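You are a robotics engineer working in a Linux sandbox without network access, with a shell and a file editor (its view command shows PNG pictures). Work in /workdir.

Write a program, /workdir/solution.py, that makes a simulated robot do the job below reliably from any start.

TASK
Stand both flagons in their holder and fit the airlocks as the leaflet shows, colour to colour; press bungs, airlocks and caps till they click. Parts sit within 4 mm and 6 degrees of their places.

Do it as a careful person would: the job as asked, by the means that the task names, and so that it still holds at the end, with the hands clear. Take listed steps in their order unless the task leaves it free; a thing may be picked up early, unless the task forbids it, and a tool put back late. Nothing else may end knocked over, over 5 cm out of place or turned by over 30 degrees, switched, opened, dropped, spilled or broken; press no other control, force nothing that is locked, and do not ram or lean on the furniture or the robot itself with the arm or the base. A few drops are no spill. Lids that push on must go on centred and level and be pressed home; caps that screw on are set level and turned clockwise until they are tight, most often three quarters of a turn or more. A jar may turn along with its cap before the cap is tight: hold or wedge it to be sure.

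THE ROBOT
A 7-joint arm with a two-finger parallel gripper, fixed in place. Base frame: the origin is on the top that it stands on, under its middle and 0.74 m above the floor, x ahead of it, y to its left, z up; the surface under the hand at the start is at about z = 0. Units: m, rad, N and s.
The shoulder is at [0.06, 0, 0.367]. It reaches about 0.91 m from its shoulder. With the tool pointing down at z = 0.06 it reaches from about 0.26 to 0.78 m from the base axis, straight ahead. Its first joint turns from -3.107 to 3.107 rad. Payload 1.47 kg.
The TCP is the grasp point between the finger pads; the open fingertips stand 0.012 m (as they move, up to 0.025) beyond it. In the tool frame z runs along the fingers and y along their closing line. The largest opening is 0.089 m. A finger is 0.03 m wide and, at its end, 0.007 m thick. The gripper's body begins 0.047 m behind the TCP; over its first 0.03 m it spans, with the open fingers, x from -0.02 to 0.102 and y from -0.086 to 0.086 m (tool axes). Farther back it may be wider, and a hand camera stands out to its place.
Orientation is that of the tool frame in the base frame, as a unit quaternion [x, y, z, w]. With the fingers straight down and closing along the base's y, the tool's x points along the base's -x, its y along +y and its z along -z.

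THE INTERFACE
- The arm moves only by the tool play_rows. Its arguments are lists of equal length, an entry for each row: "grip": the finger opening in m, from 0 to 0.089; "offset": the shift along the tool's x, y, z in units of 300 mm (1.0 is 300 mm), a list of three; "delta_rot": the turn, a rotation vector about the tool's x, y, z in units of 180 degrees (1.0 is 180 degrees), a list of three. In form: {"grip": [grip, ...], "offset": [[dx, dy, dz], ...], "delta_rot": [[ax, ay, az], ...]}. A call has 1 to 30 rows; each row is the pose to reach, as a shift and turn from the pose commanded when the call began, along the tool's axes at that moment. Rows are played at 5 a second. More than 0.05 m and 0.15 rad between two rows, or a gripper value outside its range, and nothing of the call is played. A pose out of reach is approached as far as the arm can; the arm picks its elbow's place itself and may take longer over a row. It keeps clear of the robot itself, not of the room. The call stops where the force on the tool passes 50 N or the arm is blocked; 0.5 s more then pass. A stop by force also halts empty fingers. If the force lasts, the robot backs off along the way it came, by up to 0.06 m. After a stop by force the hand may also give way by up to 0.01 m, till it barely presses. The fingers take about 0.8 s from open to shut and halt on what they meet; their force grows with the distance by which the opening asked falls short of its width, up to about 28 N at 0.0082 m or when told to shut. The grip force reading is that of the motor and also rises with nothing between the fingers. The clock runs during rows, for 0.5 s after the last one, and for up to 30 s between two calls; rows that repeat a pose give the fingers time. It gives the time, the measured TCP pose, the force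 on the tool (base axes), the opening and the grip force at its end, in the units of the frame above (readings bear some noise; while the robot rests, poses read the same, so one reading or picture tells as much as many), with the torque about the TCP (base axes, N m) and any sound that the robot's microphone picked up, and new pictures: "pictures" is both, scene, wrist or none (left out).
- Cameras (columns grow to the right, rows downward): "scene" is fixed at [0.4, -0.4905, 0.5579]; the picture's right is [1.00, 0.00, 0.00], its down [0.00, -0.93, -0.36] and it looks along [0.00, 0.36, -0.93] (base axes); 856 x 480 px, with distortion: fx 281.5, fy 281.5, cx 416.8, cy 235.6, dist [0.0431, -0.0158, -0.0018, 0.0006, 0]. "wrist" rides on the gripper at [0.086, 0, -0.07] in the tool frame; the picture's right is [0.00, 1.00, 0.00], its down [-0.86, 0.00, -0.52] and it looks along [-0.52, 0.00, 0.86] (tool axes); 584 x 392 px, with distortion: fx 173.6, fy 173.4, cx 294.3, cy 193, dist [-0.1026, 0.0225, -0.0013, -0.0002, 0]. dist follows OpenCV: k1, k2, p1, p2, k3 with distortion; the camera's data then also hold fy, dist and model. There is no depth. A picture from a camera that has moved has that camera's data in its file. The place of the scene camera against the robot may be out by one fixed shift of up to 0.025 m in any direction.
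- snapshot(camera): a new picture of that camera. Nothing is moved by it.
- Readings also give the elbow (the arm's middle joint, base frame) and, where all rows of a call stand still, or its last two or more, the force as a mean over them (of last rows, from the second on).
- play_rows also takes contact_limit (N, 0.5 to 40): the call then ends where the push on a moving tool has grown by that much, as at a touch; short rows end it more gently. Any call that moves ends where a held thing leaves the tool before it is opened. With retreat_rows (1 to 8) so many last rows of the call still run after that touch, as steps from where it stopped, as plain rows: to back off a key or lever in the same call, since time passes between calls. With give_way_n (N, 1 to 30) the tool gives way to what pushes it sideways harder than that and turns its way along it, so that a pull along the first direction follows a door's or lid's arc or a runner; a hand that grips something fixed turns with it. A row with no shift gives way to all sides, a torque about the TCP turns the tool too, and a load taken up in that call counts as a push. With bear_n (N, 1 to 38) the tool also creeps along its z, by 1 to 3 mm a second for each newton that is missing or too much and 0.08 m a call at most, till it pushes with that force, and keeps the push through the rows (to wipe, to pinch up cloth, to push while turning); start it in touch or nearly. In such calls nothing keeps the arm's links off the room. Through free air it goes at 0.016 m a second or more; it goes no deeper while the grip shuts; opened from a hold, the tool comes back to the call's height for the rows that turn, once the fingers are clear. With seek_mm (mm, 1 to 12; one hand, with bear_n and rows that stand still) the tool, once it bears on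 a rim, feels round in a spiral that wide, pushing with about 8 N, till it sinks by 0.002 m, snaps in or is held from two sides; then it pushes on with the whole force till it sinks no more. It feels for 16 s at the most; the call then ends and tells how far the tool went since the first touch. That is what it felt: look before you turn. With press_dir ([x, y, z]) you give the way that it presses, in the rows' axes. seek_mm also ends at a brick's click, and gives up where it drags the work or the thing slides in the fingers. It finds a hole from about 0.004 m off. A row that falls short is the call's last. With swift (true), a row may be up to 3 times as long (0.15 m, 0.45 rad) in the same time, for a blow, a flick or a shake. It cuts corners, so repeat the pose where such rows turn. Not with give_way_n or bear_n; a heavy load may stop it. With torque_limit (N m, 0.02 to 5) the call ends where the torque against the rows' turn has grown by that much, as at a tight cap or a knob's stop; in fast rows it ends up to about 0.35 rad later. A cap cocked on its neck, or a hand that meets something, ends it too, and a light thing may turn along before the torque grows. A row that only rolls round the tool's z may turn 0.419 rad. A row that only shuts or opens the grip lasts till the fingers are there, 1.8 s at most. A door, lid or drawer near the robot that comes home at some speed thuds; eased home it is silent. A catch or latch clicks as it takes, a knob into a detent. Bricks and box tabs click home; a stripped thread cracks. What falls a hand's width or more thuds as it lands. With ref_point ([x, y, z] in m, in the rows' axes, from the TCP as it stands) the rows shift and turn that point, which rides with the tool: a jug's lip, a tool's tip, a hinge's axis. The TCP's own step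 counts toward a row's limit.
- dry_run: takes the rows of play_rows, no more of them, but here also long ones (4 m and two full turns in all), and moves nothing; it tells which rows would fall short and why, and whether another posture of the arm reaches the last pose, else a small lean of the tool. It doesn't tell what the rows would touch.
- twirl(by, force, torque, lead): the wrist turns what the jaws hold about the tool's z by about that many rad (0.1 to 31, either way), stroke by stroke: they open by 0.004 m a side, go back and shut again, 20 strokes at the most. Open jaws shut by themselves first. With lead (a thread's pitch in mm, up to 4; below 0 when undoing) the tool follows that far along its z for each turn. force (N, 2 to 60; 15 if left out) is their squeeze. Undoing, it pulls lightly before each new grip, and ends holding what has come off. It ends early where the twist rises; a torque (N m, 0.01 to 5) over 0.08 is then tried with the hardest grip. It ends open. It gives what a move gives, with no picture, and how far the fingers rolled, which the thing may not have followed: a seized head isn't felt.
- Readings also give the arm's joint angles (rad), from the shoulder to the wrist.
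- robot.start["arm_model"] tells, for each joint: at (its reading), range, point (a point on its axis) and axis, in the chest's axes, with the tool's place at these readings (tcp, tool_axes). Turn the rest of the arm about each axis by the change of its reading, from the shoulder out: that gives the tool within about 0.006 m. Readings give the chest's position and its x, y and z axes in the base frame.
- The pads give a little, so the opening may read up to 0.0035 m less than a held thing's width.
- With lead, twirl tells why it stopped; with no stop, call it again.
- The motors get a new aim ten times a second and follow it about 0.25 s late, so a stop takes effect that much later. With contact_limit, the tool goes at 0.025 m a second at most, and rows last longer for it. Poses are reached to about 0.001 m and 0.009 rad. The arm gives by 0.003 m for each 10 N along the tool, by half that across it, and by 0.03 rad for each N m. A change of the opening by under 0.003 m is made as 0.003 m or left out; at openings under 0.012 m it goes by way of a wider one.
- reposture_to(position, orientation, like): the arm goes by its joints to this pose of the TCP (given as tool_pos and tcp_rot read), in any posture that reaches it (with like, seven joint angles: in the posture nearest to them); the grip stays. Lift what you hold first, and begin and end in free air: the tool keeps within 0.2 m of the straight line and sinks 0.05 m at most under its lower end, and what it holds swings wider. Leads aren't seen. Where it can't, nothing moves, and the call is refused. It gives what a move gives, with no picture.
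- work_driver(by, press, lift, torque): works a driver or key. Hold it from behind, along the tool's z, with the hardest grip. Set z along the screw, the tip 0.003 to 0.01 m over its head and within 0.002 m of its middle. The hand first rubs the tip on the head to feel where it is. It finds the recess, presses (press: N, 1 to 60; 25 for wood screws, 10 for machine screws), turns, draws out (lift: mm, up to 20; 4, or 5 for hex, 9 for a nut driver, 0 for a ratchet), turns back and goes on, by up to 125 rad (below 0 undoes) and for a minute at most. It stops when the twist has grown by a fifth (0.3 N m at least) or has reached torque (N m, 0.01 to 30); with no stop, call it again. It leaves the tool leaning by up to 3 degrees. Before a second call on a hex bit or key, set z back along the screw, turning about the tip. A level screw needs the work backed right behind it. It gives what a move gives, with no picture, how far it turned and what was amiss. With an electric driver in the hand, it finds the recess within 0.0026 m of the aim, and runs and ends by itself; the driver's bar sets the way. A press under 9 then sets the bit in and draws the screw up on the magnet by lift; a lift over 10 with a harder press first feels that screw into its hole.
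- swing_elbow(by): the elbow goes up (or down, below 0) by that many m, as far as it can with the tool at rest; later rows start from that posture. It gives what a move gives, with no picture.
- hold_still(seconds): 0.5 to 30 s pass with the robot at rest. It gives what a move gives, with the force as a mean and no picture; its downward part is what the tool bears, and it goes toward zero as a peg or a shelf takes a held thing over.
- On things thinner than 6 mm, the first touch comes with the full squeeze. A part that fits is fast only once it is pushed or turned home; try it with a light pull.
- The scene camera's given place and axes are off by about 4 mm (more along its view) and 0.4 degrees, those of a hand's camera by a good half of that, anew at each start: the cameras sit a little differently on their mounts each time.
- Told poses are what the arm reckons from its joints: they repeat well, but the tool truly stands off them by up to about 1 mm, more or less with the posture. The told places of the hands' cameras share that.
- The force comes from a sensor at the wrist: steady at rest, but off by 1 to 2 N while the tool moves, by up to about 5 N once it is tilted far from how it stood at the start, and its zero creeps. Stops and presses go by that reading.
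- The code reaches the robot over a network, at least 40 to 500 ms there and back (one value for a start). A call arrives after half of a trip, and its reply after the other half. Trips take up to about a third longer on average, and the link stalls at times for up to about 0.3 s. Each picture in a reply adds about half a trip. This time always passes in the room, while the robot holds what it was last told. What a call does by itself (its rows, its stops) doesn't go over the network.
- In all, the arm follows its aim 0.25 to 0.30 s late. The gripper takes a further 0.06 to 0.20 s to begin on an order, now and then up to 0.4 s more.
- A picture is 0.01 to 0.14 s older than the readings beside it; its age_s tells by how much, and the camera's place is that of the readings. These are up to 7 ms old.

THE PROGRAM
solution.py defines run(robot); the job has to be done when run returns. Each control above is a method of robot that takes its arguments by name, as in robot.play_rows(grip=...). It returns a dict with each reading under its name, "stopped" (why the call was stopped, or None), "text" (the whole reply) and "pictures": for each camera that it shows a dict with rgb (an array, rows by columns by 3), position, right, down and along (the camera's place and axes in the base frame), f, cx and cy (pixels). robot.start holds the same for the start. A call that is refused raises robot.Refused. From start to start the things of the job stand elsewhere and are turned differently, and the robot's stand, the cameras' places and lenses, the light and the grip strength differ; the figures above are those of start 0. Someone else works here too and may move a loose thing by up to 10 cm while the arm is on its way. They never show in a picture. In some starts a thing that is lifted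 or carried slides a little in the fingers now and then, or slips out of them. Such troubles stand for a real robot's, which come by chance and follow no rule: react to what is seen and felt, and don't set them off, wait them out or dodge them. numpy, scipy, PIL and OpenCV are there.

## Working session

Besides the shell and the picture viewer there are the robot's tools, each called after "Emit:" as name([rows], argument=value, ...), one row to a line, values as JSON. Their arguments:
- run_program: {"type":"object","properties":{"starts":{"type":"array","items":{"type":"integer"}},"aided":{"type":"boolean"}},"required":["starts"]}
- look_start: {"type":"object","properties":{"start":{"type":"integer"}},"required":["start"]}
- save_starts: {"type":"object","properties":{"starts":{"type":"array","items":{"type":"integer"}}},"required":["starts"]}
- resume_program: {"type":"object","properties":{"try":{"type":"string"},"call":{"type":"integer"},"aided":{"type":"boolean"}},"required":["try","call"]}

Start 0 reads:
time_s: 0.0
tool_pos: [0.4461, -0.2791, 0.3232]
tcp_rot: [0.0, 1.0, 0.0, 0.0]
ft_force: [0.0, 0.0, 0.0]
torque: [0.0, 0.0, 0.0]
finger_gap: 0.0888
grip_force: 0.1
joint angles: [-0.456, 0.028, -0.171, 2.021, 0.005, 1.093, 2.512]
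elbow: [0.1101, -0.0339, 0.6581]
chest position: [-0.0001, 0.0, 0.3671]
chest axes: [[1.0, 0.0, 0.0], [0.0, 1.0, 0.0], [0.0, 0.0, 1.0]]
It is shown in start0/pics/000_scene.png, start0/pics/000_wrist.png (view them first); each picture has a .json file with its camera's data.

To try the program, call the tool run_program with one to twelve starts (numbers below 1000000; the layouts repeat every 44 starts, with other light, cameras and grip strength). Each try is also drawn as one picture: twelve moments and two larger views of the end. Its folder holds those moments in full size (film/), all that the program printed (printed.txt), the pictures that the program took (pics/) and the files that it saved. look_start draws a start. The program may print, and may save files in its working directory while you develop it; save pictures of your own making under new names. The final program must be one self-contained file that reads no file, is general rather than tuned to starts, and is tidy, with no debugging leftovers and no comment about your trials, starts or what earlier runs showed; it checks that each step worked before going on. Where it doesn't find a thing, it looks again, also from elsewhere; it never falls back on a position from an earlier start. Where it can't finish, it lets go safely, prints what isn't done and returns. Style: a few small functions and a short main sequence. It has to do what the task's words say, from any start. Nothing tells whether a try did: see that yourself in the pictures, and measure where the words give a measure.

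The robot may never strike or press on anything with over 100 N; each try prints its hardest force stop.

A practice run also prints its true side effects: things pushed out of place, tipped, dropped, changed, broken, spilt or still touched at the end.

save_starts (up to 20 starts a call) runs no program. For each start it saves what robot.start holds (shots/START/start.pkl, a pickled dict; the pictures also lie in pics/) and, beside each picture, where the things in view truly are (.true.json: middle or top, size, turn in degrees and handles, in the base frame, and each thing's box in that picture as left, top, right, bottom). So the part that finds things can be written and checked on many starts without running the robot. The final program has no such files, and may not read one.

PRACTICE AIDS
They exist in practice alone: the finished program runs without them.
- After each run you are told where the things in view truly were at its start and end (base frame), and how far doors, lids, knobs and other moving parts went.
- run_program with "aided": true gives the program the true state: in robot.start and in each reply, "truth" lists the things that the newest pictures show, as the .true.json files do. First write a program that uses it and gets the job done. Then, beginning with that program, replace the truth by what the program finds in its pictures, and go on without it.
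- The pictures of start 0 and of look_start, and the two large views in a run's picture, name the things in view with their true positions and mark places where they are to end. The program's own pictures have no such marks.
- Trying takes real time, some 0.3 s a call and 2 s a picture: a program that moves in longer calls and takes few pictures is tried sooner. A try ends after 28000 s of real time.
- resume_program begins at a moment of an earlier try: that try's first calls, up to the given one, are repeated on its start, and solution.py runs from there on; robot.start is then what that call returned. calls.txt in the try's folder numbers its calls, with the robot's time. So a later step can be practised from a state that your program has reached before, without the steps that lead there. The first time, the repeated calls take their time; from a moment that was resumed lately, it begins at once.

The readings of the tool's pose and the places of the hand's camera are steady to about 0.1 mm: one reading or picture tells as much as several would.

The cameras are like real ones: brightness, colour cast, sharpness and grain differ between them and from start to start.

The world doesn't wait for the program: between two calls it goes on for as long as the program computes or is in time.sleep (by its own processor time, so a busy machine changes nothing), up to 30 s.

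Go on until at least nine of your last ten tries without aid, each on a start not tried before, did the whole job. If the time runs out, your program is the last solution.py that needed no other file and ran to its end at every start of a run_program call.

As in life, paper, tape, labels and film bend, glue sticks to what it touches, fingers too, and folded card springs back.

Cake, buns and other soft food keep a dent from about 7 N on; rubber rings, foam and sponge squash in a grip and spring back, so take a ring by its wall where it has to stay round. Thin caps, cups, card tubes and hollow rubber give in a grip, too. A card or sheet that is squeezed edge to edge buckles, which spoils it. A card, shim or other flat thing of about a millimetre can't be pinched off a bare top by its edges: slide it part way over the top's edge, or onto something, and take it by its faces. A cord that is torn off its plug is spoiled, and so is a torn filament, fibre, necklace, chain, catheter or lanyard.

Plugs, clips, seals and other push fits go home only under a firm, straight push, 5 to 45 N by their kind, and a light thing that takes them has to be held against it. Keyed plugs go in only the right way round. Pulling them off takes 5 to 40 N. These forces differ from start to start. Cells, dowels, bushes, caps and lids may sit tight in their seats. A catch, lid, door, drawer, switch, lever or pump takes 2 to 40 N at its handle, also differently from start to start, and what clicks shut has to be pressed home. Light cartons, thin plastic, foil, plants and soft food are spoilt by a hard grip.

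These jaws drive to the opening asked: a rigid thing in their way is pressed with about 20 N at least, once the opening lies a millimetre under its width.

```bash
cd /workdir; ls -laR . | head -50; cat start0/pics/*.json; nproc; free -g; python3 -c "import cv2, scipy, numpy; print(cv2.__version__, scipy.__version__, numpy.__version__)"; pip list 2>/dev/null
```

```text
.:
total 16
drwxr-xr-x  4 agent agent 4096 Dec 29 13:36 .
drwxr-xr-x 22 root  root  4096 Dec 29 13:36 ..
drwxr-xr-x  2 agent agent 4096 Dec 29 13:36 pics
drwxr-xr-x  3 agent agent 4096 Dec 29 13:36 start0

./pics:
total 8
drwxr-xr-x 2 agent agent 4096 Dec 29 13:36 .
drwxr-xr-x 4 agent agent 4096 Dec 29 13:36 ..

./start0:
total 12
drwxr-xr-x 3 agent agent 4096 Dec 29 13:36 .
drwxr-xr-x 4 agent agent 4096 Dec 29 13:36 ..
drwxr-xr-x 2 agent agent 4096 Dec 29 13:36 pics

./start0/pics:
total 964
drwxr-xr-x 2 agent agent   4096 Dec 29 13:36 .
drwxr-xr-x 3 agent agent   4096 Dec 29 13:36 ..
-rw-r--r-- 1 agent agent    265 Jan  1  1970 000_scene.json
-rw-r--r-- 1 agent agent 627197 Jan  1  1970 000_scene.png
-rw-r--r-- 1 agent agent    277 Jan  1  1970 000_wrist.json
-rw-r--r-- 1 agent agent 337524 Jan  1  1970 000_wrist.png
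{"position": [0.4, -0.4905, 0.5579], "right": [1.0, 0.0001, 0.0], "down": [0.0001, -0.932, -0.3625], "along": [0.0, 0.3625, -0.932], "f": 281.5, "cx": 416.8, "cy": 235.6, "fy": 281.5, "dist": [0.0431, -0.0158, -0.0018, 0.0006, 0], "model": "radial", "age_s": 0.102}{"position": [0.3605, -0.2779, 0.394], "right": [-0.0003, 1.0, -0.0005], "down": [0.8552, 0.0005, 0.5184], "along": [0.5184, -0.0002, -0.8552], "f": 173.6, "cx": 294.3, "cy": 193.0, "fy": 173.4, "dist": [-0.1026, 0.0225, -0.0013, -0.0002, 0], "model": "radial", "age_s": 0.033}2
               total        used        free      shared  buff/cache   available
Mem:               3           0           3           0           0           3
Swap:              0           0           0
4.12.0 1.16.1 2.3.5
```

View /workdir/start0/pics/000_scene.png

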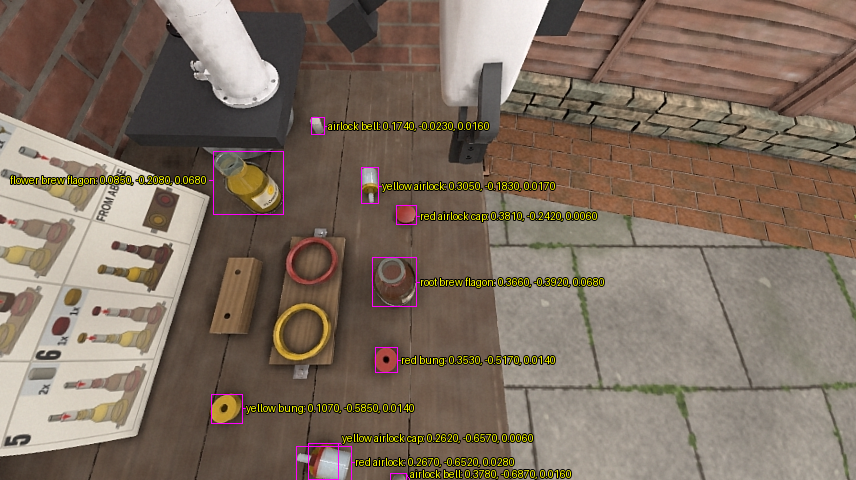

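View /workdir/start0/pics/000_wrist.png

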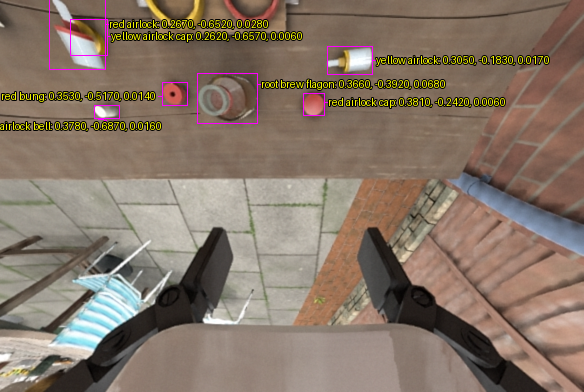

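Emit:
save_starts(starts=[0,1,2,3,4,5,6,7,8,9,10,11,12,13,14,15,16,17,18,19])

```text
shots/0: start.pkl, pics/000_scene.true.json, pics/000_wrist.true.json
shots/1: start.pkl, pics/000_scene.true.json, pics/000_wrist.true.json
shots/2: start.pkl, pics/000_scene.true.json, pics/000_wrist.true.json
shots/3: start.pkl, pics/000_scene.true.json, pics/000_wrist.true.json
shots/4: start.pkl, pics/000_scene.true.json, pics/000_wrist.true.json
shots/5: start.pkl, pics/000_scene.true.json, pics/000_wrist.true.json
shots/6: start.pkl, pics/000_scene.true.json, pics/000_wrist.true.json
shots/7: start.pkl, pics/000_scene.true.json, pics/000_wrist.true.json
shots/8: start.pkl, pics/000_scene.true.json, pics/000_wrist.true.json
shots/9: start.pkl, pics/000_scene.true.json, pics/000_wrist.true.json
shots/10: start.pkl, pics/000_scene.true.json, pics/000_wrist.true.json
shots/11: start.pkl, pics/000_scene.true.json, pics/000_wrist.true.json
shots/12: start.pkl, pics/000_scene.true.json, pics/000_wrist.true.json
shots/13: start.pkl, pics/000_scene.true.json, pics/000_wrist.true.json
shots/14: start.pkl, pics/000_scene.true.json, pics/000_wrist.true.json
shots/15: start.pkl, pics/000_scene.true.json, pics/000_wrist.true.json
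shots/16: start.pkl, pics/000_scene.true.json, pics/000_wrist.true.json
shots/17: start.pkl, pics/000_scene.true.json, pics/000_wrist.true.json
shots/18: start.pkl, pics/000_scene.true.json, pics/000_wrist.true.json
shots/19: start.pkl, pics/000_scene.true.json, pics/000_wrist.true.json
```

Emit:
look_start(start=1)

```text
time_s: 0.0
tool_pos: [0.4332, 0.1003, 0.3458]
tcp_rot: [0.0, 1.0, 0.001, 0.0]
ft_force: [0.0, 0.0, 0.0]
torque: [0.0, 0.0, 0.0]
finger_gap: 0.0888
grip_force: 0.2
joint angles: [1.569, -0.716, -1.052, 2.244, -0.621, 1.351, -2.34]
elbow: [0.1048, -0.1731, 0.6051]
chest position: [-0.0, -0.0001, 0.3669]
chest axes: [[1.0, -0.0002, 0.0], [0.0002, 1.0, 0.0], [0.0, 0.0, 1.0]]
pictures: runs/002_start1/pics/000_scene.png, runs/002_start1/pics/000_wrist.png
```

```bash
cd /workdir; ls shots/0 shots/0/pics; cat shots/0/pics/000_scene.true.json; echo; python3 -c "
import pickle
d=pickle.load(open('shots/0/start.pkl','rb'))
for k,v in d.items():
    if k!='pictures': print(k, v)
for c,p in d['pictures'].items():
    print(c,{k:(v if k!='rgb' else v.shape) for k,v in p.items()})
"
```

```text
shots/0:
pics
start.pkl

shots/0/pics:
000_scene.json
000_scene.png
000_scene.true.json
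000_wrist.json
000_wrist.png
000_wrist.true.json
{"time_s": 0.0, "things": [{"name": "flower brew flagon", "centre": [0.085, -0.208, 0.068], "size": [0.072, 0.072, 0.135], "yaw": 80.0, "tilt": 0, "foot_top_z": [0.0, 0.135], "box": [213, 151, 283, 214]}, {"name": "airlock bell", "centre": [0.378, -0.687, 0.016], "size": [0.022, 0.022, 0.032], "yaw": 60.0, "tilt": 0, "foot_top_z": [0.0, 0.032], "box": [390, 473, 406, 502]}, {"name": "root brew flagon", "centre": [0.366, -0.392, 0.068], "size": [0.072, 0.072, 0.135], "yaw": 82.0, "tilt": 0, "foot_top_z": [0.0, 0.135], "box": [372, 257, 416, 306]}, {"name": "airlock bell", "centre": [0.174, -0.023, 0.016], "size": [0.022, 0.022, 0.032], "yaw": -180.0, "tilt": 0, "foot_top_z": [0.0, 0.032], "box": [311, 117, 324, 134]}, {"name": "yellow bung", "centre": [0.107, -0.585, 0.014], "size": [0.037, 0.037, 0.027], "yaw": 141.0, "tilt": 0, "foot_top_z": [0.0, 0.027], "box": [211, 394, 242, 423]}, {"name": "yellow airlock", "centre": [0.305, -0.183, 0.017], "size": [0.034, 0.034, 0.074], "yaw": -81.0, "tilt": 90, "foot_top_z": [0.0, 0.034], "box": [361, 167, 378, 203]}, {"name": "yellow airlock cap", "centre": [0.262, -0.657, 0.006], "size": [0.041, 0.041, 0.011], "yaw": -21.0, "tilt": 0, "foot_top_z": [0.0, 0.011], "box": [308, 443, 338, 479]}, {"name": "red bung", "centre": [0.353, -0.517, 0.014], "size": [0.037, 0.037, 0.027], "yaw": -120.0, "tilt": 0, "foot_top_z": [0.0, 0.027], "box": [375, 347, 397, 372]}, {"name": "red airlock", "centre": [0.267, -0.652, 0.028], "size": [0.034, 0.034, 0.074], "yaw": -95.0, "tilt": 90, "foot_top_z": [0.011, 0.045], "box": [296, 446, 351, 483]}, {"name": "red airlock cap", "centre": [0.381, -0.242, 0.006], "size": [0.041, 0.041, 0.011], "yaw": -62.0, "tilt": 0, "foot_top_z": [0.0, 0.011], "box":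 [396, 205, 416, 224]}]}
stopped None
text time_s: 0.0
tool_pos: [0.4461, -0.2791, 0.3232]
tcp_rot: [0.0, 1.0, 0.0, 0.0]
ft_force: [0.0, 0.0, 0.0]
torque: [0.0, 0.0, 0.0]
finger_gap: 0.0888
grip_force: 0.1
joint angles: [-0.456, 0.028, -0.171, 2.021, 0.005, 1.093, 2.512]
elbow: [0.1101, -0.0339, 0.6581]
chest position: [-0.0001, 0.0, 0.3671]
chest axes: [[1.0, 0.0, 0.0], [0.0, 1.0, 0.0], [0.0, 0.0, 1.0]]
time_s 0.0
tool_pos [0.4461, -0.2791, 0.3232]
tcp_rot [0.0, 1.0, 0.0, 0.0]
ft_force [0.0, 0.0, 0.0]
torque [0.0, 0.0, 0.0]
finger_gap 0.0888
grip_force 0.1
joint angles [-0.456, 0.028, -0.171, 2.021, 0.005, 1.093, 2.512]
elbow [0.1101, -0.0339, 0.6581]
chest position [-0.0001, 0.0, 0.3671]
chest axes [[1.0, 0.0, 0.0], [0.0, 1.0, 0.0], [0.0, 0.0, 1.0]]
arm_model {'at': [-0.4564, 0.02793, -0.17157, 2.02039, 0.00593, 1.09327, 2.51118], 'range': [[-3.05433, 3.05433], [-2.02458, 2.05949], [-3.05433, 3.05433], [-0.05236, 3.15905], [-3.05433, 3.05433], [-1.65806, 3.10669], [-3.05433, 3.05433]], 'point': [[0.06, 0.0, 0.0], [0.06, 0.0, 0.0], [0.0674, -0.0036, 0.2929], [0.1098, -0.0344, 0.2915], [0.3846, -0.2344, 0.203], [0.3846, -0.2344, 0.203], [0.4461, -0.2792, 0.1061]], 'axis': [[0.0, 0.0, 1.0], [0.4407, 0.8977, 0.0], [0.0251, -0.0123, 0.9996], [0.5874, 0.8093, -0.0048], [0.7177, -0.5235, -0.4592], [0.5896, 0.8077, 0.0005], [0.0007, 0.0001, -1.0]], 'slides': [False, False, False, False, False, False, False], 'tcp': [0.4462, -0.2792, -0.0437], 'tool_axes': [[-1.0, 0.0, -0.0007], [0.0, 1.0, 0.0001], [0.0007, 0.0001, -1.0]]}
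scene {'position': array([ 0.4   , -0.4905,  0.5579]), 'right': array([1.e+00, 1.e-04, 0.e+00]), 'down': array([ 1.000e-04, -9.320e-01, -3.625e-01]), 'along': array([ 0.    ,  0.3625, -0.932 ]), 'f': 281.5, 'cx': 416.8, 'cy': 235.6, 'fy': 281.5, 'dist': array([ 0.0431, -0.0158, -0.0018,  0.0006,  0.    ]), 'model': 'radial', 'age_s': 0.102, 'rgb': (480, 856, 3)}
wrist {'position': array([ 0.3605, -0.2779,  0.394 ]), 'right': array([-3.e-04,  1.e+00, -5.e-04]), 'down': array([8.552e-01, 5.000e-04, 5.184e-01]), 'along': array([ 5.184e-01, -2.000e-04, -8.552e-01]), 'f': 173.6, 'cx': 294.3, 'cy': 193.0, 'fy': 173.4, 'dist': array([-0.1026,  0.0225, -0.0013, -0.0002,  0.    ]), 'model': 'radial', 'age_s': 0.033, 'rgb': (392, 584, 3)}
```

View /workdir/runs/002_start1/pics/000_scene.png

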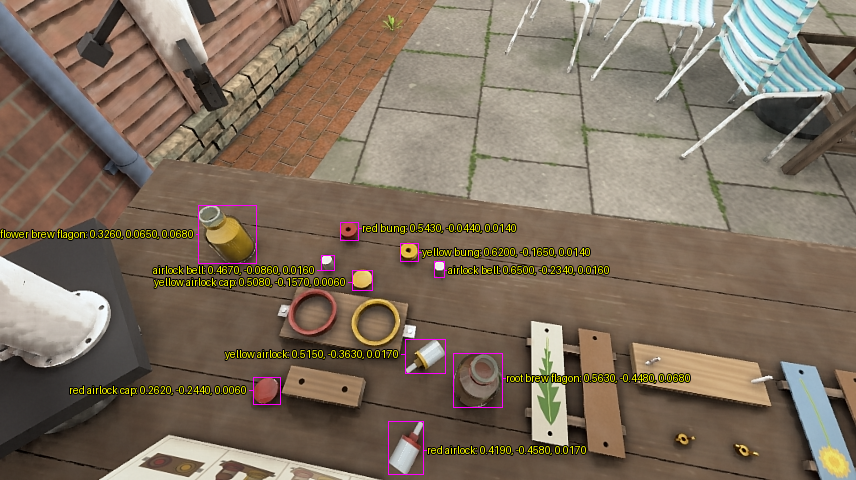

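```bash
cd /workdir; mkdir -p v; cat > mont.py <<'E'
import pickle,cv2,numpy as np,sys
def mont(ims,cols):
    h=max(i.shape[0] for i in ims); w=max(i.shape[1] for i in ims)
    rows=(len(ims)+cols-1)//cols
    M=np.zeros((rows*h,cols*w,3),np.uint8)
    for k,i in enumerate(ims):
        M[k//cols*h:k//cols*h+i.shape[0],k%cols*w:k%cols*w+i.shape[1]]=i
    return M
if __name__=='__main__':
    for g in range(0,20,6):
        ims=[]
        for s in range(g,min(g+6,20)):
            d=pickle.load(open(f'shots/{s}/start.pkl','rb'))
            im=d['pictures']['scene']['rgb'][:,:,::-1].copy()
            cv2.putText(im,str(s),(5,25),0,1,(255,0,255),2)
            ims.append(im)
        cv2.imwrite(f'v/m{g}.jpg',mont(ims,2))
E
python3 mont.py; python3 -c "
import pickle,json,numpy as np
for s in range(20):
    d=pickle.load(open(f'shots/{s}/start.pkl','rb'))
    p=d['pictures']['scene']; w=d['pictures']['wrist']
    print(s,d['tool_pos'],d['tcp_rot'],p['position'],p['along'],p['f'],p['rgb'].shape,w['f'],w['rgb'].shape)
"
```

```text
0 [0.4461, -0.2791, 0.3232] [0.0, 1.0, 0.0, 0.0] [ 0.4    -0.4905  0.5579] [ 0.      0.3625 -0.932 ] 281.5 (480, 856, 3) 173.6 (392, 584, 3)
1 [0.4332, 0.1003, 0.3458] [0.0, 1.0, 0.001, 0.0] [ 0.4081 -0.4886  0.7108] [ 0.3086  0.4357 -0.8455] 362.3 (480, 856, 3) 173.6 (392, 584, 3)
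2 [-0.0277, -0.4773, 0.2738] [0.0, 1.0, 0.0, 0.0] [ 0.2135 -0.4985  0.7071] [-0.2489  0.0577 -0.9668] 335.0 (480, 856, 3) 173.6 (392, 584, 3)
3 [0.4593, 0.0583, 0.3533] [0.002, 1.0, -0.001, 0.0] [0.2351 0.4848 0.5578] [ 0.5759 -0.5787 -0.5774] 338.4 (480, 856, 3) 173.6 (392, 584, 3)
4 [0.1457, -0.3893, 0.3083] [0.0, 1.0, -0.001, 0.0] [ 0.3874 -0.6396  0.5519] [-0.4791  0.3968 -0.783 ] 316.2 (480, 856, 3) 173.6 (392, 584, 3)
5 [0.4706, 0.2526, 0.3083] [-0.001, 1.0, 0.0, 0.0] [0.2342 0.6392 0.5532] [ 0.5397 -0.4134 -0.7334] 307.3 (480, 856, 3) 173.6 (392, 584, 3)
6 [0.3114, -0.3859, 0.2623] [0.0, 1.0, 0.0, 0.0] [ 0.0581 -0.6518  0.7081] [ 0.3095 -0.0702 -0.9483] 377.6 (480, 856, 3) 173.6 (392, 584, 3)
7 [0.4862, -0.2216, 0.2603] [0.0, 1.0, 0.0, 0.0] [ 0.3935 -0.4888  0.56  ] [-0.2477  0.4259 -0.8702] 339.5 (480, 856, 3) 173.6 (392, 584, 3)
8 [0.4032, -0.0142, 0.355] [0.001, 1.0, -0.001, -0.002] [0.2157 0.6274 0.5597] [-0.1639 -0.8585 -0.486 ] 307.8 (480, 856, 3) 173.6 (392, 584, 3)
9 [-0.0709, -0.5008, 0.3186] [0.0, 1.0, 0.001, 0.0] [ 0.0587 -0.6411  0.5499] [ 0.3303  0.3395 -0.8807] 281.4 (480, 856, 3) 173.6 (392, 584, 3)
10 [0.1157, -0.3653, 0.3405] [0.0, 1.0, 0.0, 0.0] [ 0.397  -0.4974  0.7071] [-0.1158  0.0961 -0.9886] 282.9 (480, 856, 3) 173.6 (392, 584, 3)
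11 [0.4313, -0.3002, 0.3438] [0.0, 1.0, 0.0, -0.001] [ 0.0602 -0.6479  0.7084] [ 0.3899  0.0783 -0.9175] 315.1 (480, 856, 3) 173.6 (392, 584, 3)
12 [0.406, -0.2224, 0.3482] [0.0, 1.0, 0.0, 0.0] [ 0.0657 -0.5056  0.7121] [ 0.5954 -0.2129 -0.7747] 281.4 (480, 856, 3) 173.6 (392, 584, 3)
13 [0.4706, -0.2517, 0.2458] [-0.001, 1.0, 0.0, -0.001] [ 0.0555 -0.6458  0.7175] [ 0.2115  0.1575 -0.9646] 281.4 (480, 856, 3) 173.6 (392, 584, 3)
14 [0.2115, -0.4239, 0.339] [0.0, 1.0, 0.0, 0.0] [ 0.3866 -0.6425  0.5512] [-0.5113  0.2849 -0.8108] 344.6 (480, 856, 3) 173.6 (392, 584, 3)
15 [-0.027, 0.4605, 0.2482] [0.0, 1.0, 0.0, 0.0] [0.2206 0.6443 0.7069] [ 0.0199 -0.2196 -0.9754] 303.1 (480, 856, 3) 173.6 (392, 584, 3)
16 [0.3775, 0.1039, 0.2547] [0.0, 1.0, 0.0, 0.0] [0.0669 0.496  0.5529] [ 0.646  -0.1529 -0.7478] 349.2 (480, 856, 3) 173.6 (392, 584, 3)
17 [0.4646, 0.0928, 0.3282] [0.0, 1.0, 0.001, 0.0] [ 0.401  -0.4886  0.7088] [ 0.0363  0.437  -0.8987] 290.2 (480, 856, 3) 173.6 (392, 584, 3)
18 [0.459, -0.0599, 0.2622] [0.0, 1.0, 0.0, 0.0] [ 0.4091 -0.4925  0.5496] [ 0.3476  0.2879 -0.8923] 297.0 (480, 856, 3) 173.6 (392, 584, 3)
19 [0.3198, -0.3306, 0.321] [0.0, 1.0, 0.0, 0.0] [ 0.0581 -0.501   0.708 ] [ 0.3081 -0.0389 -0.9506] 313.5 (480, 856, 3) 173.6 (392, 584, 3)
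```

View /workdir/v/m0.jpg

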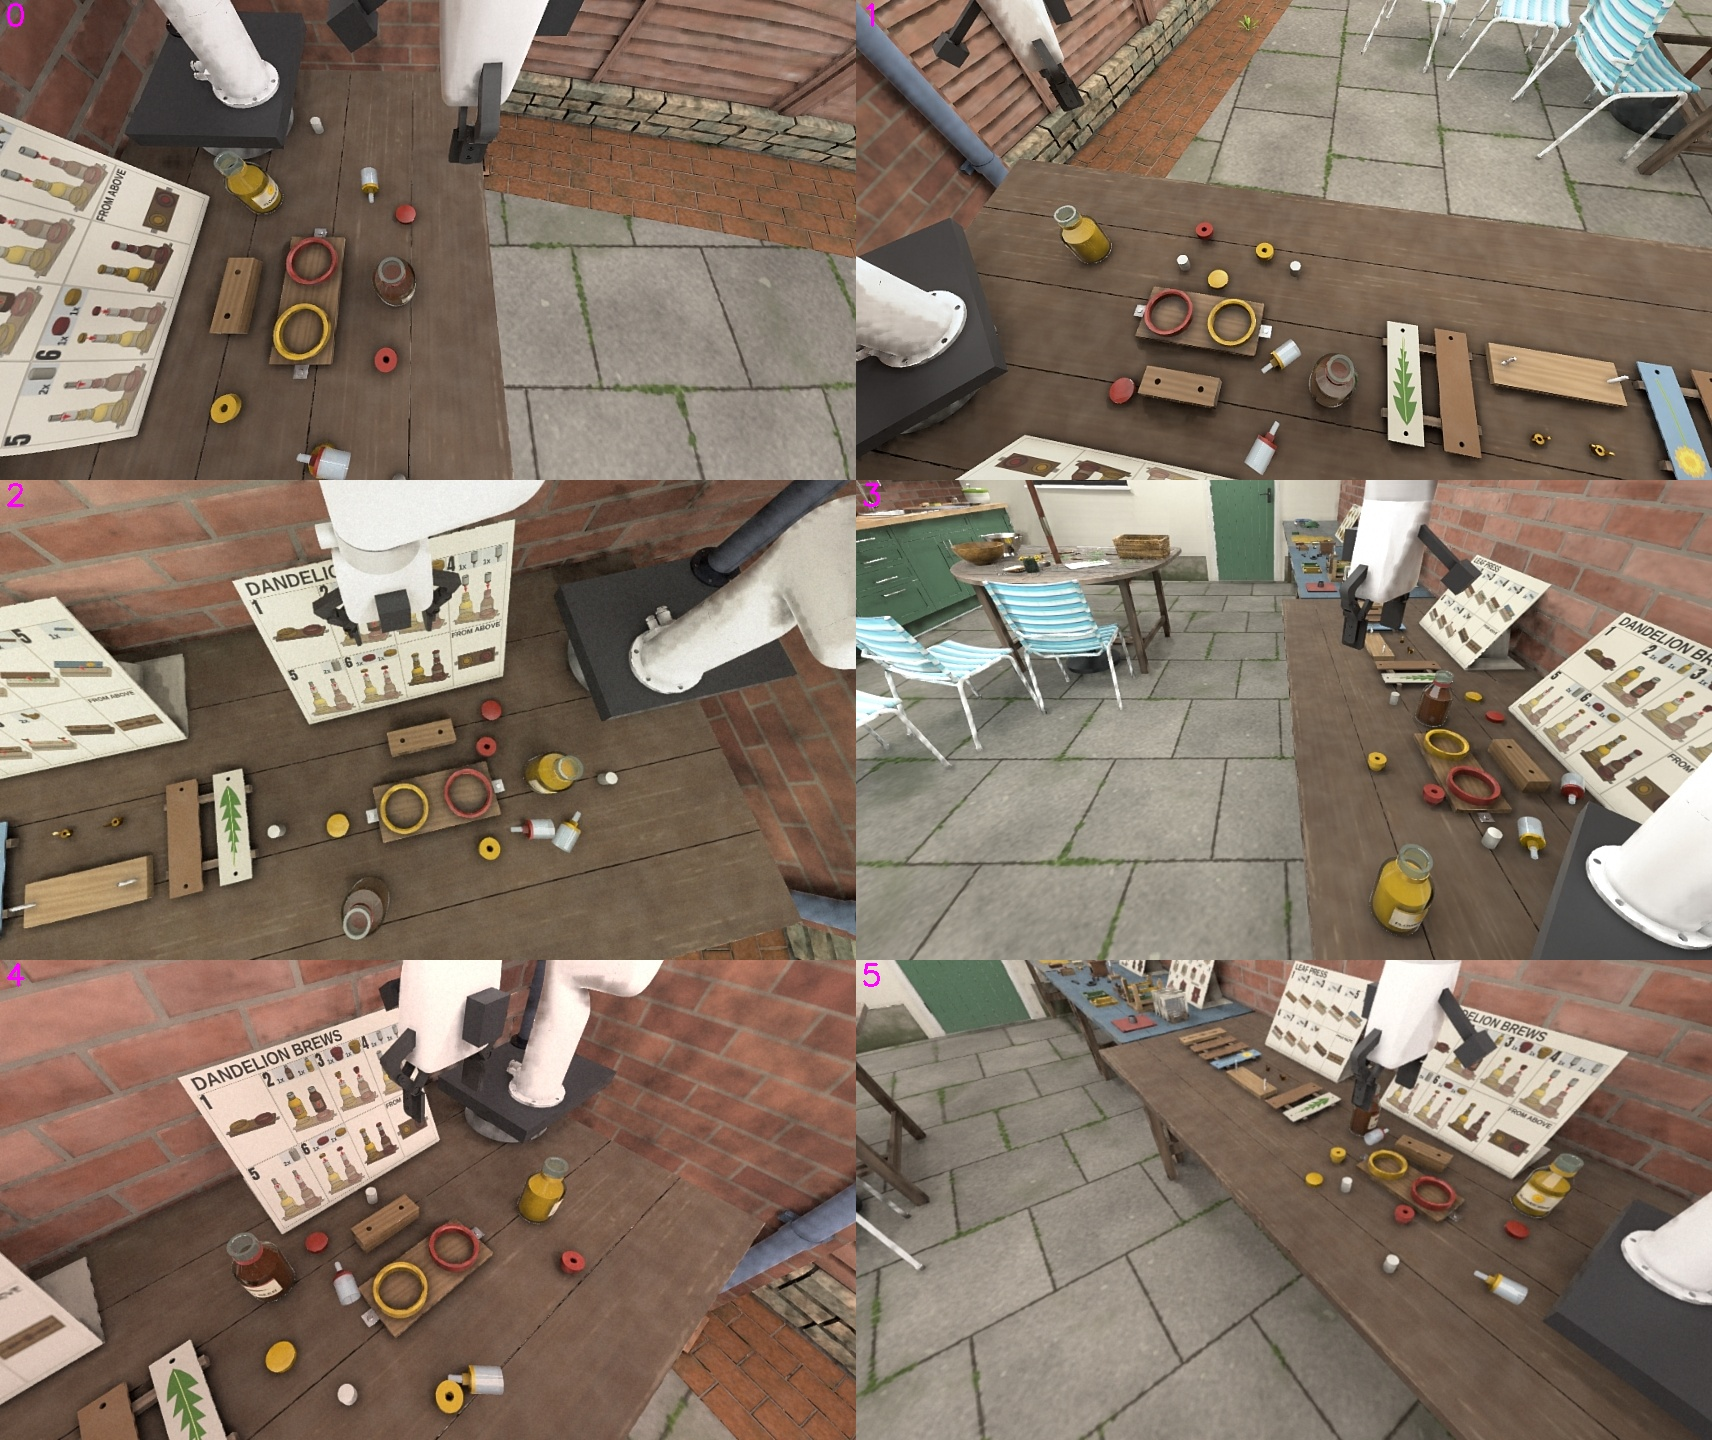

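View /workdir/v/m6.jpg

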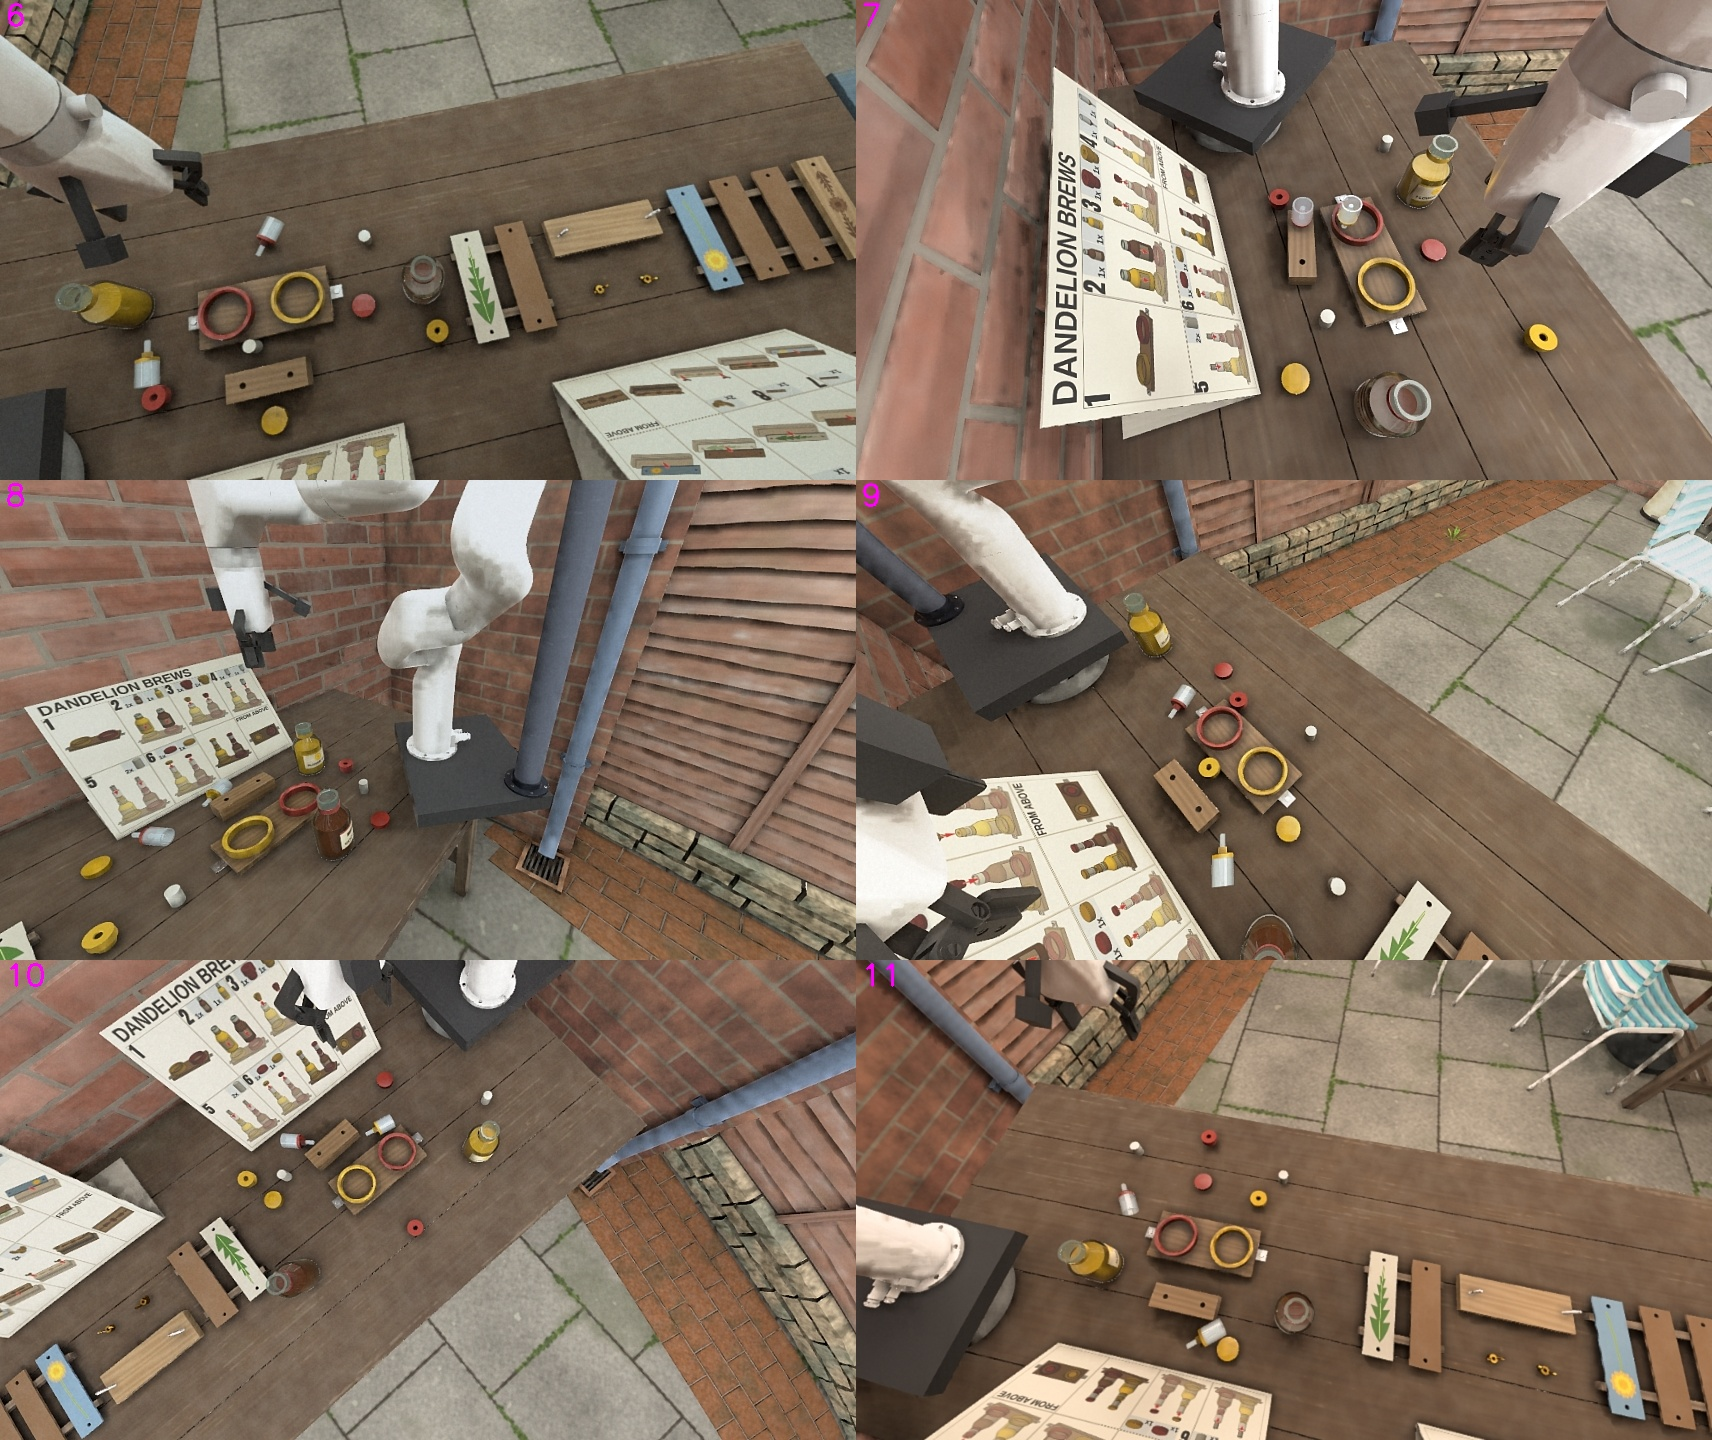

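Emit:
save_starts(starts=[20,21,22,23,24,25,26,27,28,29,30,31,32,33,34,35,36,37,38,39])

```text
shots/20: start.pkl, pics/000_scene.true.json, pics/000_wrist.true.json
shots/21: start.pkl, pics/000_scene.true.json, pics/000_wrist.true.json
shots/22: start.pkl, pics/000_scene.true.json, pics/000_wrist.true.json
shots/23: start.pkl, pics/000_scene.true.json, pics/000_wrist.true.json
shots/24: start.pkl, pics/000_scene.true.json, pics/000_wrist.true.json
shots/25: start.pkl, pics/000_scene.true.json, pics/000_wrist.true.json
shots/26: start.pkl, pics/000_scene.true.json, pics/000_wrist.true.json
shots/27: start.pkl, pics/000_scene.true.json, pics/000_wrist.true.json
shots/28: start.pkl, pics/000_scene.true.json, pics/000_wrist.true.json
shots/29: start.pkl, pics/000_scene.true.json, pics/000_wrist.true.json
shots/30: start.pkl, pics/000_scene.true.json, pics/000_wrist.true.json
shots/31: start.pkl, pics/000_scene.true.json, pics/000_wrist.true.json
shots/32: start.pkl, pics/000_scene.true.json, pics/000_wrist.true.json
shots/33: start.pkl, pics/000_scene.true.json, pics/000_wrist.true.json
shots/34: start.pkl, pics/000_scene.true.json, pics/000_wrist.true.json
shots/35: start.pkl, pics/000_scene.true.json, pics/000_wrist.true.json
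shots/36: start.pkl, pics/000_scene.true.json, pics/000_wrist.true.json
shots/37: start.pkl, pics/000_scene.true.json, pics/000_wrist.true.json
shots/38: start.pkl, pics/000_scene.true.json, pics/000_wrist.true.json
shots/39: start.pkl, pics/000_scene.true.json, pics/000_wrist.true.json
```

Emit:
save_starts(starts=[40,41,42,43,44,45,46,47])

```text
shots/40: start.pkl, pics/000_scene.true.json, pics/000_wrist.true.json
shots/41: start.pkl, pics/000_scene.true.json, pics/000_wrist.true.json
shots/42: start.pkl, pics/000_scene.true.json, pics/000_wrist.true.json
shots/43: start.pkl, pics/000_scene.true.json, pics/000_wrist.true.json
shots/44: start.pkl, pics/000_scene.true.json, pics/000_wrist.true.json
shots/45: start.pkl, pics/000_scene.true.json, pics/000_wrist.true.json
shots/46: start.pkl, pics/000_scene.true.json, pics/000_wrist.true.json
shots/47: start.pkl, pics/000_scene.true.json, pics/000_wrist.true.json
```

```bash
cd /workdir; python3 -c "
import pickle,json,numpy as np
for s in range(48):
    T={}
    for c in ('scene','wrist'):
        for t in json.load(open(f'shots/{s}/pics/000_{c}.true.json'))['things']:
            T[(t['name'],tuple(t.get('centre',t.get('top',[]))))]=t
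    out=[]
    for k,t in sorted(T.items()):
        n=''.join(w[0] for w in t['name'].split())
        c=k[1]
        odd=''
        if t['foot_top_z'][0]>0.001 or (t['tilt'] not in (0,) and n not in('ya','ra')) or (n in ('ya','ra') and t['tilt']!=90): odd='*%s/%s*'%(t['tilt'],t['foot_top_z'][0])
        out.append('%s %.2f@%d%s'%(n,np.hypot(c[0],c[1]),np.degrees(np.arctan2(c[1],c[0])),odd))
    print(s,len(T),' '.join(out))
"
```

```text
0 10 ab 0.18@-7 ab 0.78@-61 fbf 0.22@-67 ra 0.70@-67*90/0.011* rac 0.45@-32 rb 0.63@-55 rbf 0.54@-46 ya 0.36@-30 yac 0.71@-68 yb 0.59@-79
1 10 ab 0.47@-10 ab 0.69@-19 fbf 0.33@11 ra 0.62@-47 rac 0.36@-42 rb 0.54@-4 rbf 0.72@-38 ya 0.63@-35 yac 0.53@-17 yb 0.64@-14
2 12 ab 0.79@-75 ab 0.27@-28 ab 0.47@-79 al 0.48@-102 fbf 0.32@-49 ra 0.42@-45 rac 0.31@-79 rb 0.36@-69 rbf 0.71@-60 ya 0.39@-36 yac 0.69@-72 yb 0.50@-51
3 10 ab 0.22@-9 ab 0.65@-30 fbf 0.33@32 ra 0.30@-60 rac 0.56@-52 rb 0.34@-10 rbf 0.56@-35 ya 0.19@-24 yac 0.65@-51 yb 0.46@-8
4 12 ab 0.44@-89 ab 0.73@-67 ab 0.47@-79 al 0.44@-107 fbf 0.32@-39 ra 0.60@-77 rac 0.59@-87 rb 0.45@-35 rbf 0.68@-85 ya 0.64@-54 yac 0.74@-76 yb 0.68@-56
5 11 ab 0.44@38 ab 0.57@18 ab 0.50@-5 fbf 0.27@-21 ra 0.62@-2 rac 0.24@0 rb 0.43@21 rbf 0.68@-2 ya 0.26@38 yac 0.64@20 yb 0.64@11
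6 11 ab 0.41@-69 ab 0.67@-64 ab 0.42@-78 fbf 0.31@-35 ra 0.54@-51 rac 0.61@-73 rb 0.25@-67 rbf 0.72@-74 ya 0.26@-53 yac 0.41@-87 yb 0.71@-81
7 14 ab 0.34@13 ab 0.50@-39 ab 0.37@-37 al 0.41@-70 fbf 0.43@0 lb 0.80@-36*0/0.014* ra 0.34@-35*0/0.014* rac 0.51@-12 rb 0.27@-36 rbf 0.64@-37 ssr 0.84@-37 ya 0.37@-23*0/0.012* yac 0.57@-47 yb 0.70@-15
8 12 ab 0.24@4 ab 0.60@22 ab 0.51@0 al 0.67@-12 fbf 0.39@-15 ra 0.67@7 rac 0.24@31 rb 0.29@-14 rbf 0.34@29 ya 0.58@-2 yac 0.75@10 yb 0.70@23
9 12 ab 0.74@-80 ab 0.60@-62 ab 0.46@-85 al 0.53@-107 fbf 0.22@-30 ra 0.32@-65 rac 0.38@-47 rb 0.44@-58 rbf 0.71@-90 ya 0.58@-88 yac 0.64@-78 yb 0.46@-78
10 12 ab 0.65@-83 ab 0.28@-29 ab 0.51@-79 al 0.48@-105 fbf 0.41@-36 ra 0.57@-86 rac 0.30@-82 rb 0.61@-52 rbf 0.80@-68 ya 0.41@-71 yac 0.71@-81 yb 0.71@-87
11 10 ab 0.72@-56 ab 0.46@-29 fbf 0.29@-65 ra 0.37@-43 rac 0.54@-49 rb 0.61@-40 rbf 0.68@-81 ya 0.52@-86 yac 0.56@-88 yb 0.64@-59
12 10 ab 0.67@-74 ab 0.42@-41 fbf 0.31@-40 ra 0.60@-81 rac 0.30@-62 rb 0.23@-24 rbf 0.73@-81 ya 0.33@-53 yac 0.68@-51 yb 0.76@-68
13 10 ab 0.76@-66 ab 0.48@-50 fbf 0.49@-37 ra 0.53@-69*0/0.012* rac 0.24@-54 rb 0.35@-42 rbf 0.60@-82 ya 0.42@-70 yac 0.62@-53 yb 0.68@-69
14 12 ab 0.43@-71 ab 0.33@-38 ab 0.42@-78 al 0.43@-106 fbf 0.23@-54 ra 0.34@-72 rac 0.44@-43 rb 0.40@-19 rbf 0.73@-66 ya 0.55@-55 yac 0.55@-86 yb 0.56@-46
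15 10 ab 0.68@55 ab 0.49@38 fbf 0.39@41 ra 0.70@68 rac 0.30@51 rb 0.32@71 rbf 0.55@78 ya 0.49@56*0/0.012* yac 0.79@65 yb 0.64@78
16 12 ab 0.37@37 ab 0.80@23 ab 0.59@6 al 0.73@-6 fbf 0.43@-7 ra 0.36@14 rac 0.44@34 rb 0.22@25 rbf 0.71@12 ya 0.51@31 yac 0.73@29 yb 0.65@29
17 10 ab 0.40@-7 ab 0.69@-22 fbf 0.36@-47 ra 0.74@-10 rac 0.53@-52 rb 0.27@-57 rbf 0.82@-26 ya 0.38@-13 yac 0.67@-12 yb 0.63@-42
18 11 ab 0.31@-71 ab 0.77@-40 ab 0.47@-53 fbf 0.40@-6 ra 0.62@-32 rac 0.51@-16 rb 0.30@-52 rbf 0.64@-53 ya 0.67@-41 yac 0.58@-29 yb 0.66@-30
19 10 ab 0.42@-60 ab 0.65@-66 fbf 0.34@-52 ra 0.65@-89 rac 0.25@-97 rb 0.52@-99 rbf 0.68@-76 ya 0.58@-88 yac 0.80@-71 yb 0.75@-88
20 11 ab 0.64@-75 ab 0.59@-48 ab 0.47@-79 fbf 0.31@-75 ra 0.41@-37 rac 0.44@-87 rb 0.33@-30 rbf 0.63@-85 ya 0.63@-62 yac 0.83@-59 yb 0.75@-68
21 11 ab 0.60@-92 ab 0.48@-63 ab 0.35@-91 fbf 0.38@-25 ra 0.35@-84 rac 0.21@-85 rb 0.31@-38 rbf 0.56@-82 ya 0.46@-92 yac 0.55@-54 yb 0.66@-88
22 12 ab 0.72@-82 ab 0.43@-40 ab 0.44@-79 al 0.43@-106 fbf 0.28@-45 ra 0.74@-68 rac 0.29@-69 rb 0.37@-29 rbf 0.59@-83 ya 0.37@-84 yac 0.57@-56 yb 0.71@-54
23 14 ab 0.26@-46 ab 0.43@-26 ab 0.57@-5 al 0.77@1 fbf 0.82@-34 lb 0.29@33*0/0.014* ra 0.48@7 rac 0.52@-26 rb 0.47@-40 rbf 0.35@6 ssr 0.29@41 ya 0.54@-12*90/0.012* yac 0.35@-26 yb 0.44@28
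24 12 ab 0.77@-68 ab 0.55@-57 ab 0.53@-79 al 0.52@-101 fbf 0.29@-63 ra 0.45@-74 rac 0.42@-48 rb 0.44@-36 rbf 0.69@-81 ya 0.46@-49*81/-0.008* yac 0.62@-50 yb 0.72@-72
25 15 ab 0.61@42 ab 0.83@28 ab 0.65@34 cc 0.30@75*0/0.014* fbf 0.85@16 lb 0.33@61*0/0.014* ra 0.57@37 rac 0.55@9 rb 0.73@6 rbf 0.35@42 ssr 0.31@68 wn 0.35@99 ya 0.83@10 yac 0.45@10 yb 0.45@37
26 15 ab 0.29@1 ab 0.59@34 ab 0.51@0 al 0.63@-13 cc 0.88@25*0/0.014* fbf 0.27@-29 lb 0.80@23*0/0.014* ra 0.48@4 rac 0.33@29 rb 0.42@-9 rbf 0.68@22 ssr 0.84@24 ya 0.44@22 yac 0.58@41 yb 0.77@9
27 11 ab 0.25@-82 ab 0.51@-54 ab 0.37@-77 fbf 0.23@-33 ra 0.29@-59*107/-0.003* rac 0.48@-79 rb 0.46@-34 rbf 0.64@-76 ya 0.58@-72 yac 0.48@-87 yb 0.70@-55
28 11 ab 0.20@-79 ab 0.50@-56 ab 0.41@-92 fbf 0.42@-49 ra 0.53@-88 rac 0.66@-83 rb 0.34@-25 rbf 0.68@-76 ya 0.67@-95 yac 0.51@-68 yb 0.59@-67
29 10 ab 0.52@13 ab 0.89@10 fbf 0.83@19 ra 0.76@11 rac 0.74@29 rb 0.57@10 rbf 0.49@41 ya 0.47@55 yac 0.49@5 yb 0.34@34
30 12 ab 0.40@-1 ab 0.54@-8 ab 0.46@-40 al 0.60@-60 fbf 0.30@-40 ra 0.56@-29*0/0.012* rac 0.49@-13 rb 0.29@0 rbf 0.73@-24 ya 0.34@-22 yac 0.78@-35 yb 0.66@-42
31 10 ab 0.46@-40 ab 0.61@-43 fbf 0.30@25 ra 0.49@-54 rac 0.35@5 rb 0.47@-18 rbf 0.60@-15 ya 0.33@-12 yac 0.60@-35 yb 0.70@-41
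32 12 ab 0.65@-92 ab 0.36@-81 ab 0.46@-85 al 0.43@-112 fbf 0.50@-53 ra 0.77@-80 rac 0.26@-76 rb 0.58@-56 rbf 0.75@-66 ya 0.66@-76 yac 0.69@-86 yb 0.57@-85
33 12 ab 0.61@-77 ab 0.33@-49 ab 0.47@-79 al 0.41@-100 fbf 0.54@-35 ra 0.69@-74 rac 0.32@-60 rb 0.43@-44 rbf 0.73@-84 ya 0.49@-51 yac 0.58@-56 yb 0.71@-67
34 11 ab 0.28@18 ab 0.65@34 ab 0.59@6 fbf 0.48@-13 ra 0.58@36 rac 0.38@-10 rb 0.34@23 rbf 0.75@21 ya 0.47@26 yac 0.69@13 yb 0.52@31
35 13 ab 0.40@41 ab 0.57@32 ab 0.65@34 fbf 0.76@10 lb 0.33@61*0/0.014* ra 0.79@32 rac 0.80@18 rb 0.57@10 rbf 0.48@14 ssr 0.31@68 ya 0.52@51 yac 0.48@39 yb 0.36@21
36 12 ab 0.27@-40 ab 0.66@-12 ab 0.59@-38 al 0.68@-58 fbf 0.49@-13 ra 0.50@-62 rac 0.38@-47 rb 0.34@-32 rbf 0.75@-32 ya 0.36@-17 yac 0.74@-12 yb 0.68@-17
37 11 ab 0.54@-58 ab 0.63@-62 ab 0.46@-92 fbf 0.26@-79 ra 0.60@-65 rac 0.35@-90 rb 0.46@-59 rbf 0.71@-85 ya 0.56@-97 yac 0.62@-56 yb 0.76@-62
38 12 ab 0.31@-52 ab 0.65@-63 ab 0.50@-74 al 0.69@-86 fbf 0.27@-77 ra 0.66@-70 rac 0.42@-88 rb 0.43@-49 rbf 0.62@-41 ya 0.42@-78 yac 0.50@-47 yb 0.66@-52
39 10 ab 0.45@-16 ab 0.49@-10 fbf 0.33@-54 ra 0.46@-46 rac 0.69@-34 rb 0.30@-20 rbf 0.76@-24 ya 0.53@-37 yac 0.67@-9 yb 0.75@-11
40 12 ab 0.62@74 ab 0.53@38 ab 0.64@54 al 0.72@36 fbf 0.36@38 ra 0.55@50 rac 0.38@67 rb 0.28@57 rbf 0.61@82 ya 0.66@49 yac 0.68@65 yb 0.53@72
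41 11 ab 0.33@39 ab 0.72@20 ab 0.46@4 fbf 0.53@36 ra 0.44@24*0/0.012* rac 0.59@5 rb 0.64@30 rbf 0.75@5 ya 0.68@14 yac 0.72@30 yb 0.62@21
42 10 ab 0.20@-5 ab 0.49@-16 fbf 0.38@-6 ra 0.43@-30*90/0.016* rac 0.32@-59 rb 0.32@11 rbf 0.55@-50 ya 0.53@-28 yac 0.52@-39 yb 0.65@-25
43 10 ab 0.37@-14 ab 0.70@-50 fbf 0.25@-11 ra 0.54@-51 rac 0.34@-1 rb 0.34@-47 rbf 0.64@-21 ya 0.44@-40 yac 0.49@-16 yb 0.61@-43
44 12 ab 0.18@-7 ab 0.78@-61 ab 0.42@-78 al 0.43@-106 fbf 0.22@-67 ra 0.70@-67*90/0.011* rac 0.45@-32 rb 0.63@-55 rbf 0.54@-46 ya 0.36@-30 yac 0.71@-68 yb 0.59@-79
45 10 ab 0.47@-10 ab 0.69@-19 fbf 0.33@11 ra 0.62@-47 rac 0.36@-42 rb 0.54@-4 rbf 0.72@-38 ya 0.63@-35 yac 0.53@-17 yb 0.64@-14
46 12 ab 0.79@-75 ab 0.27@-28 ab 0.47@-79 al 0.48@-102 fbf 0.32@-49 ra 0.42@-45 rac 0.31@-79 rb 0.36@-69 rbf 0.71@-60 ya 0.39@-36 yac 0.69@-72 yb 0.50@-51
47 11 ab 0.22@-9 ab 0.65@-30 ab 0.36@-47 fbf 0.33@32 ra 0.30@-60 rac 0.56@-52 rb 0.34@-10 rbf 0.56@-35 ya 0.19@-24 yac 0.65@-51 yb 0.46@-8
```

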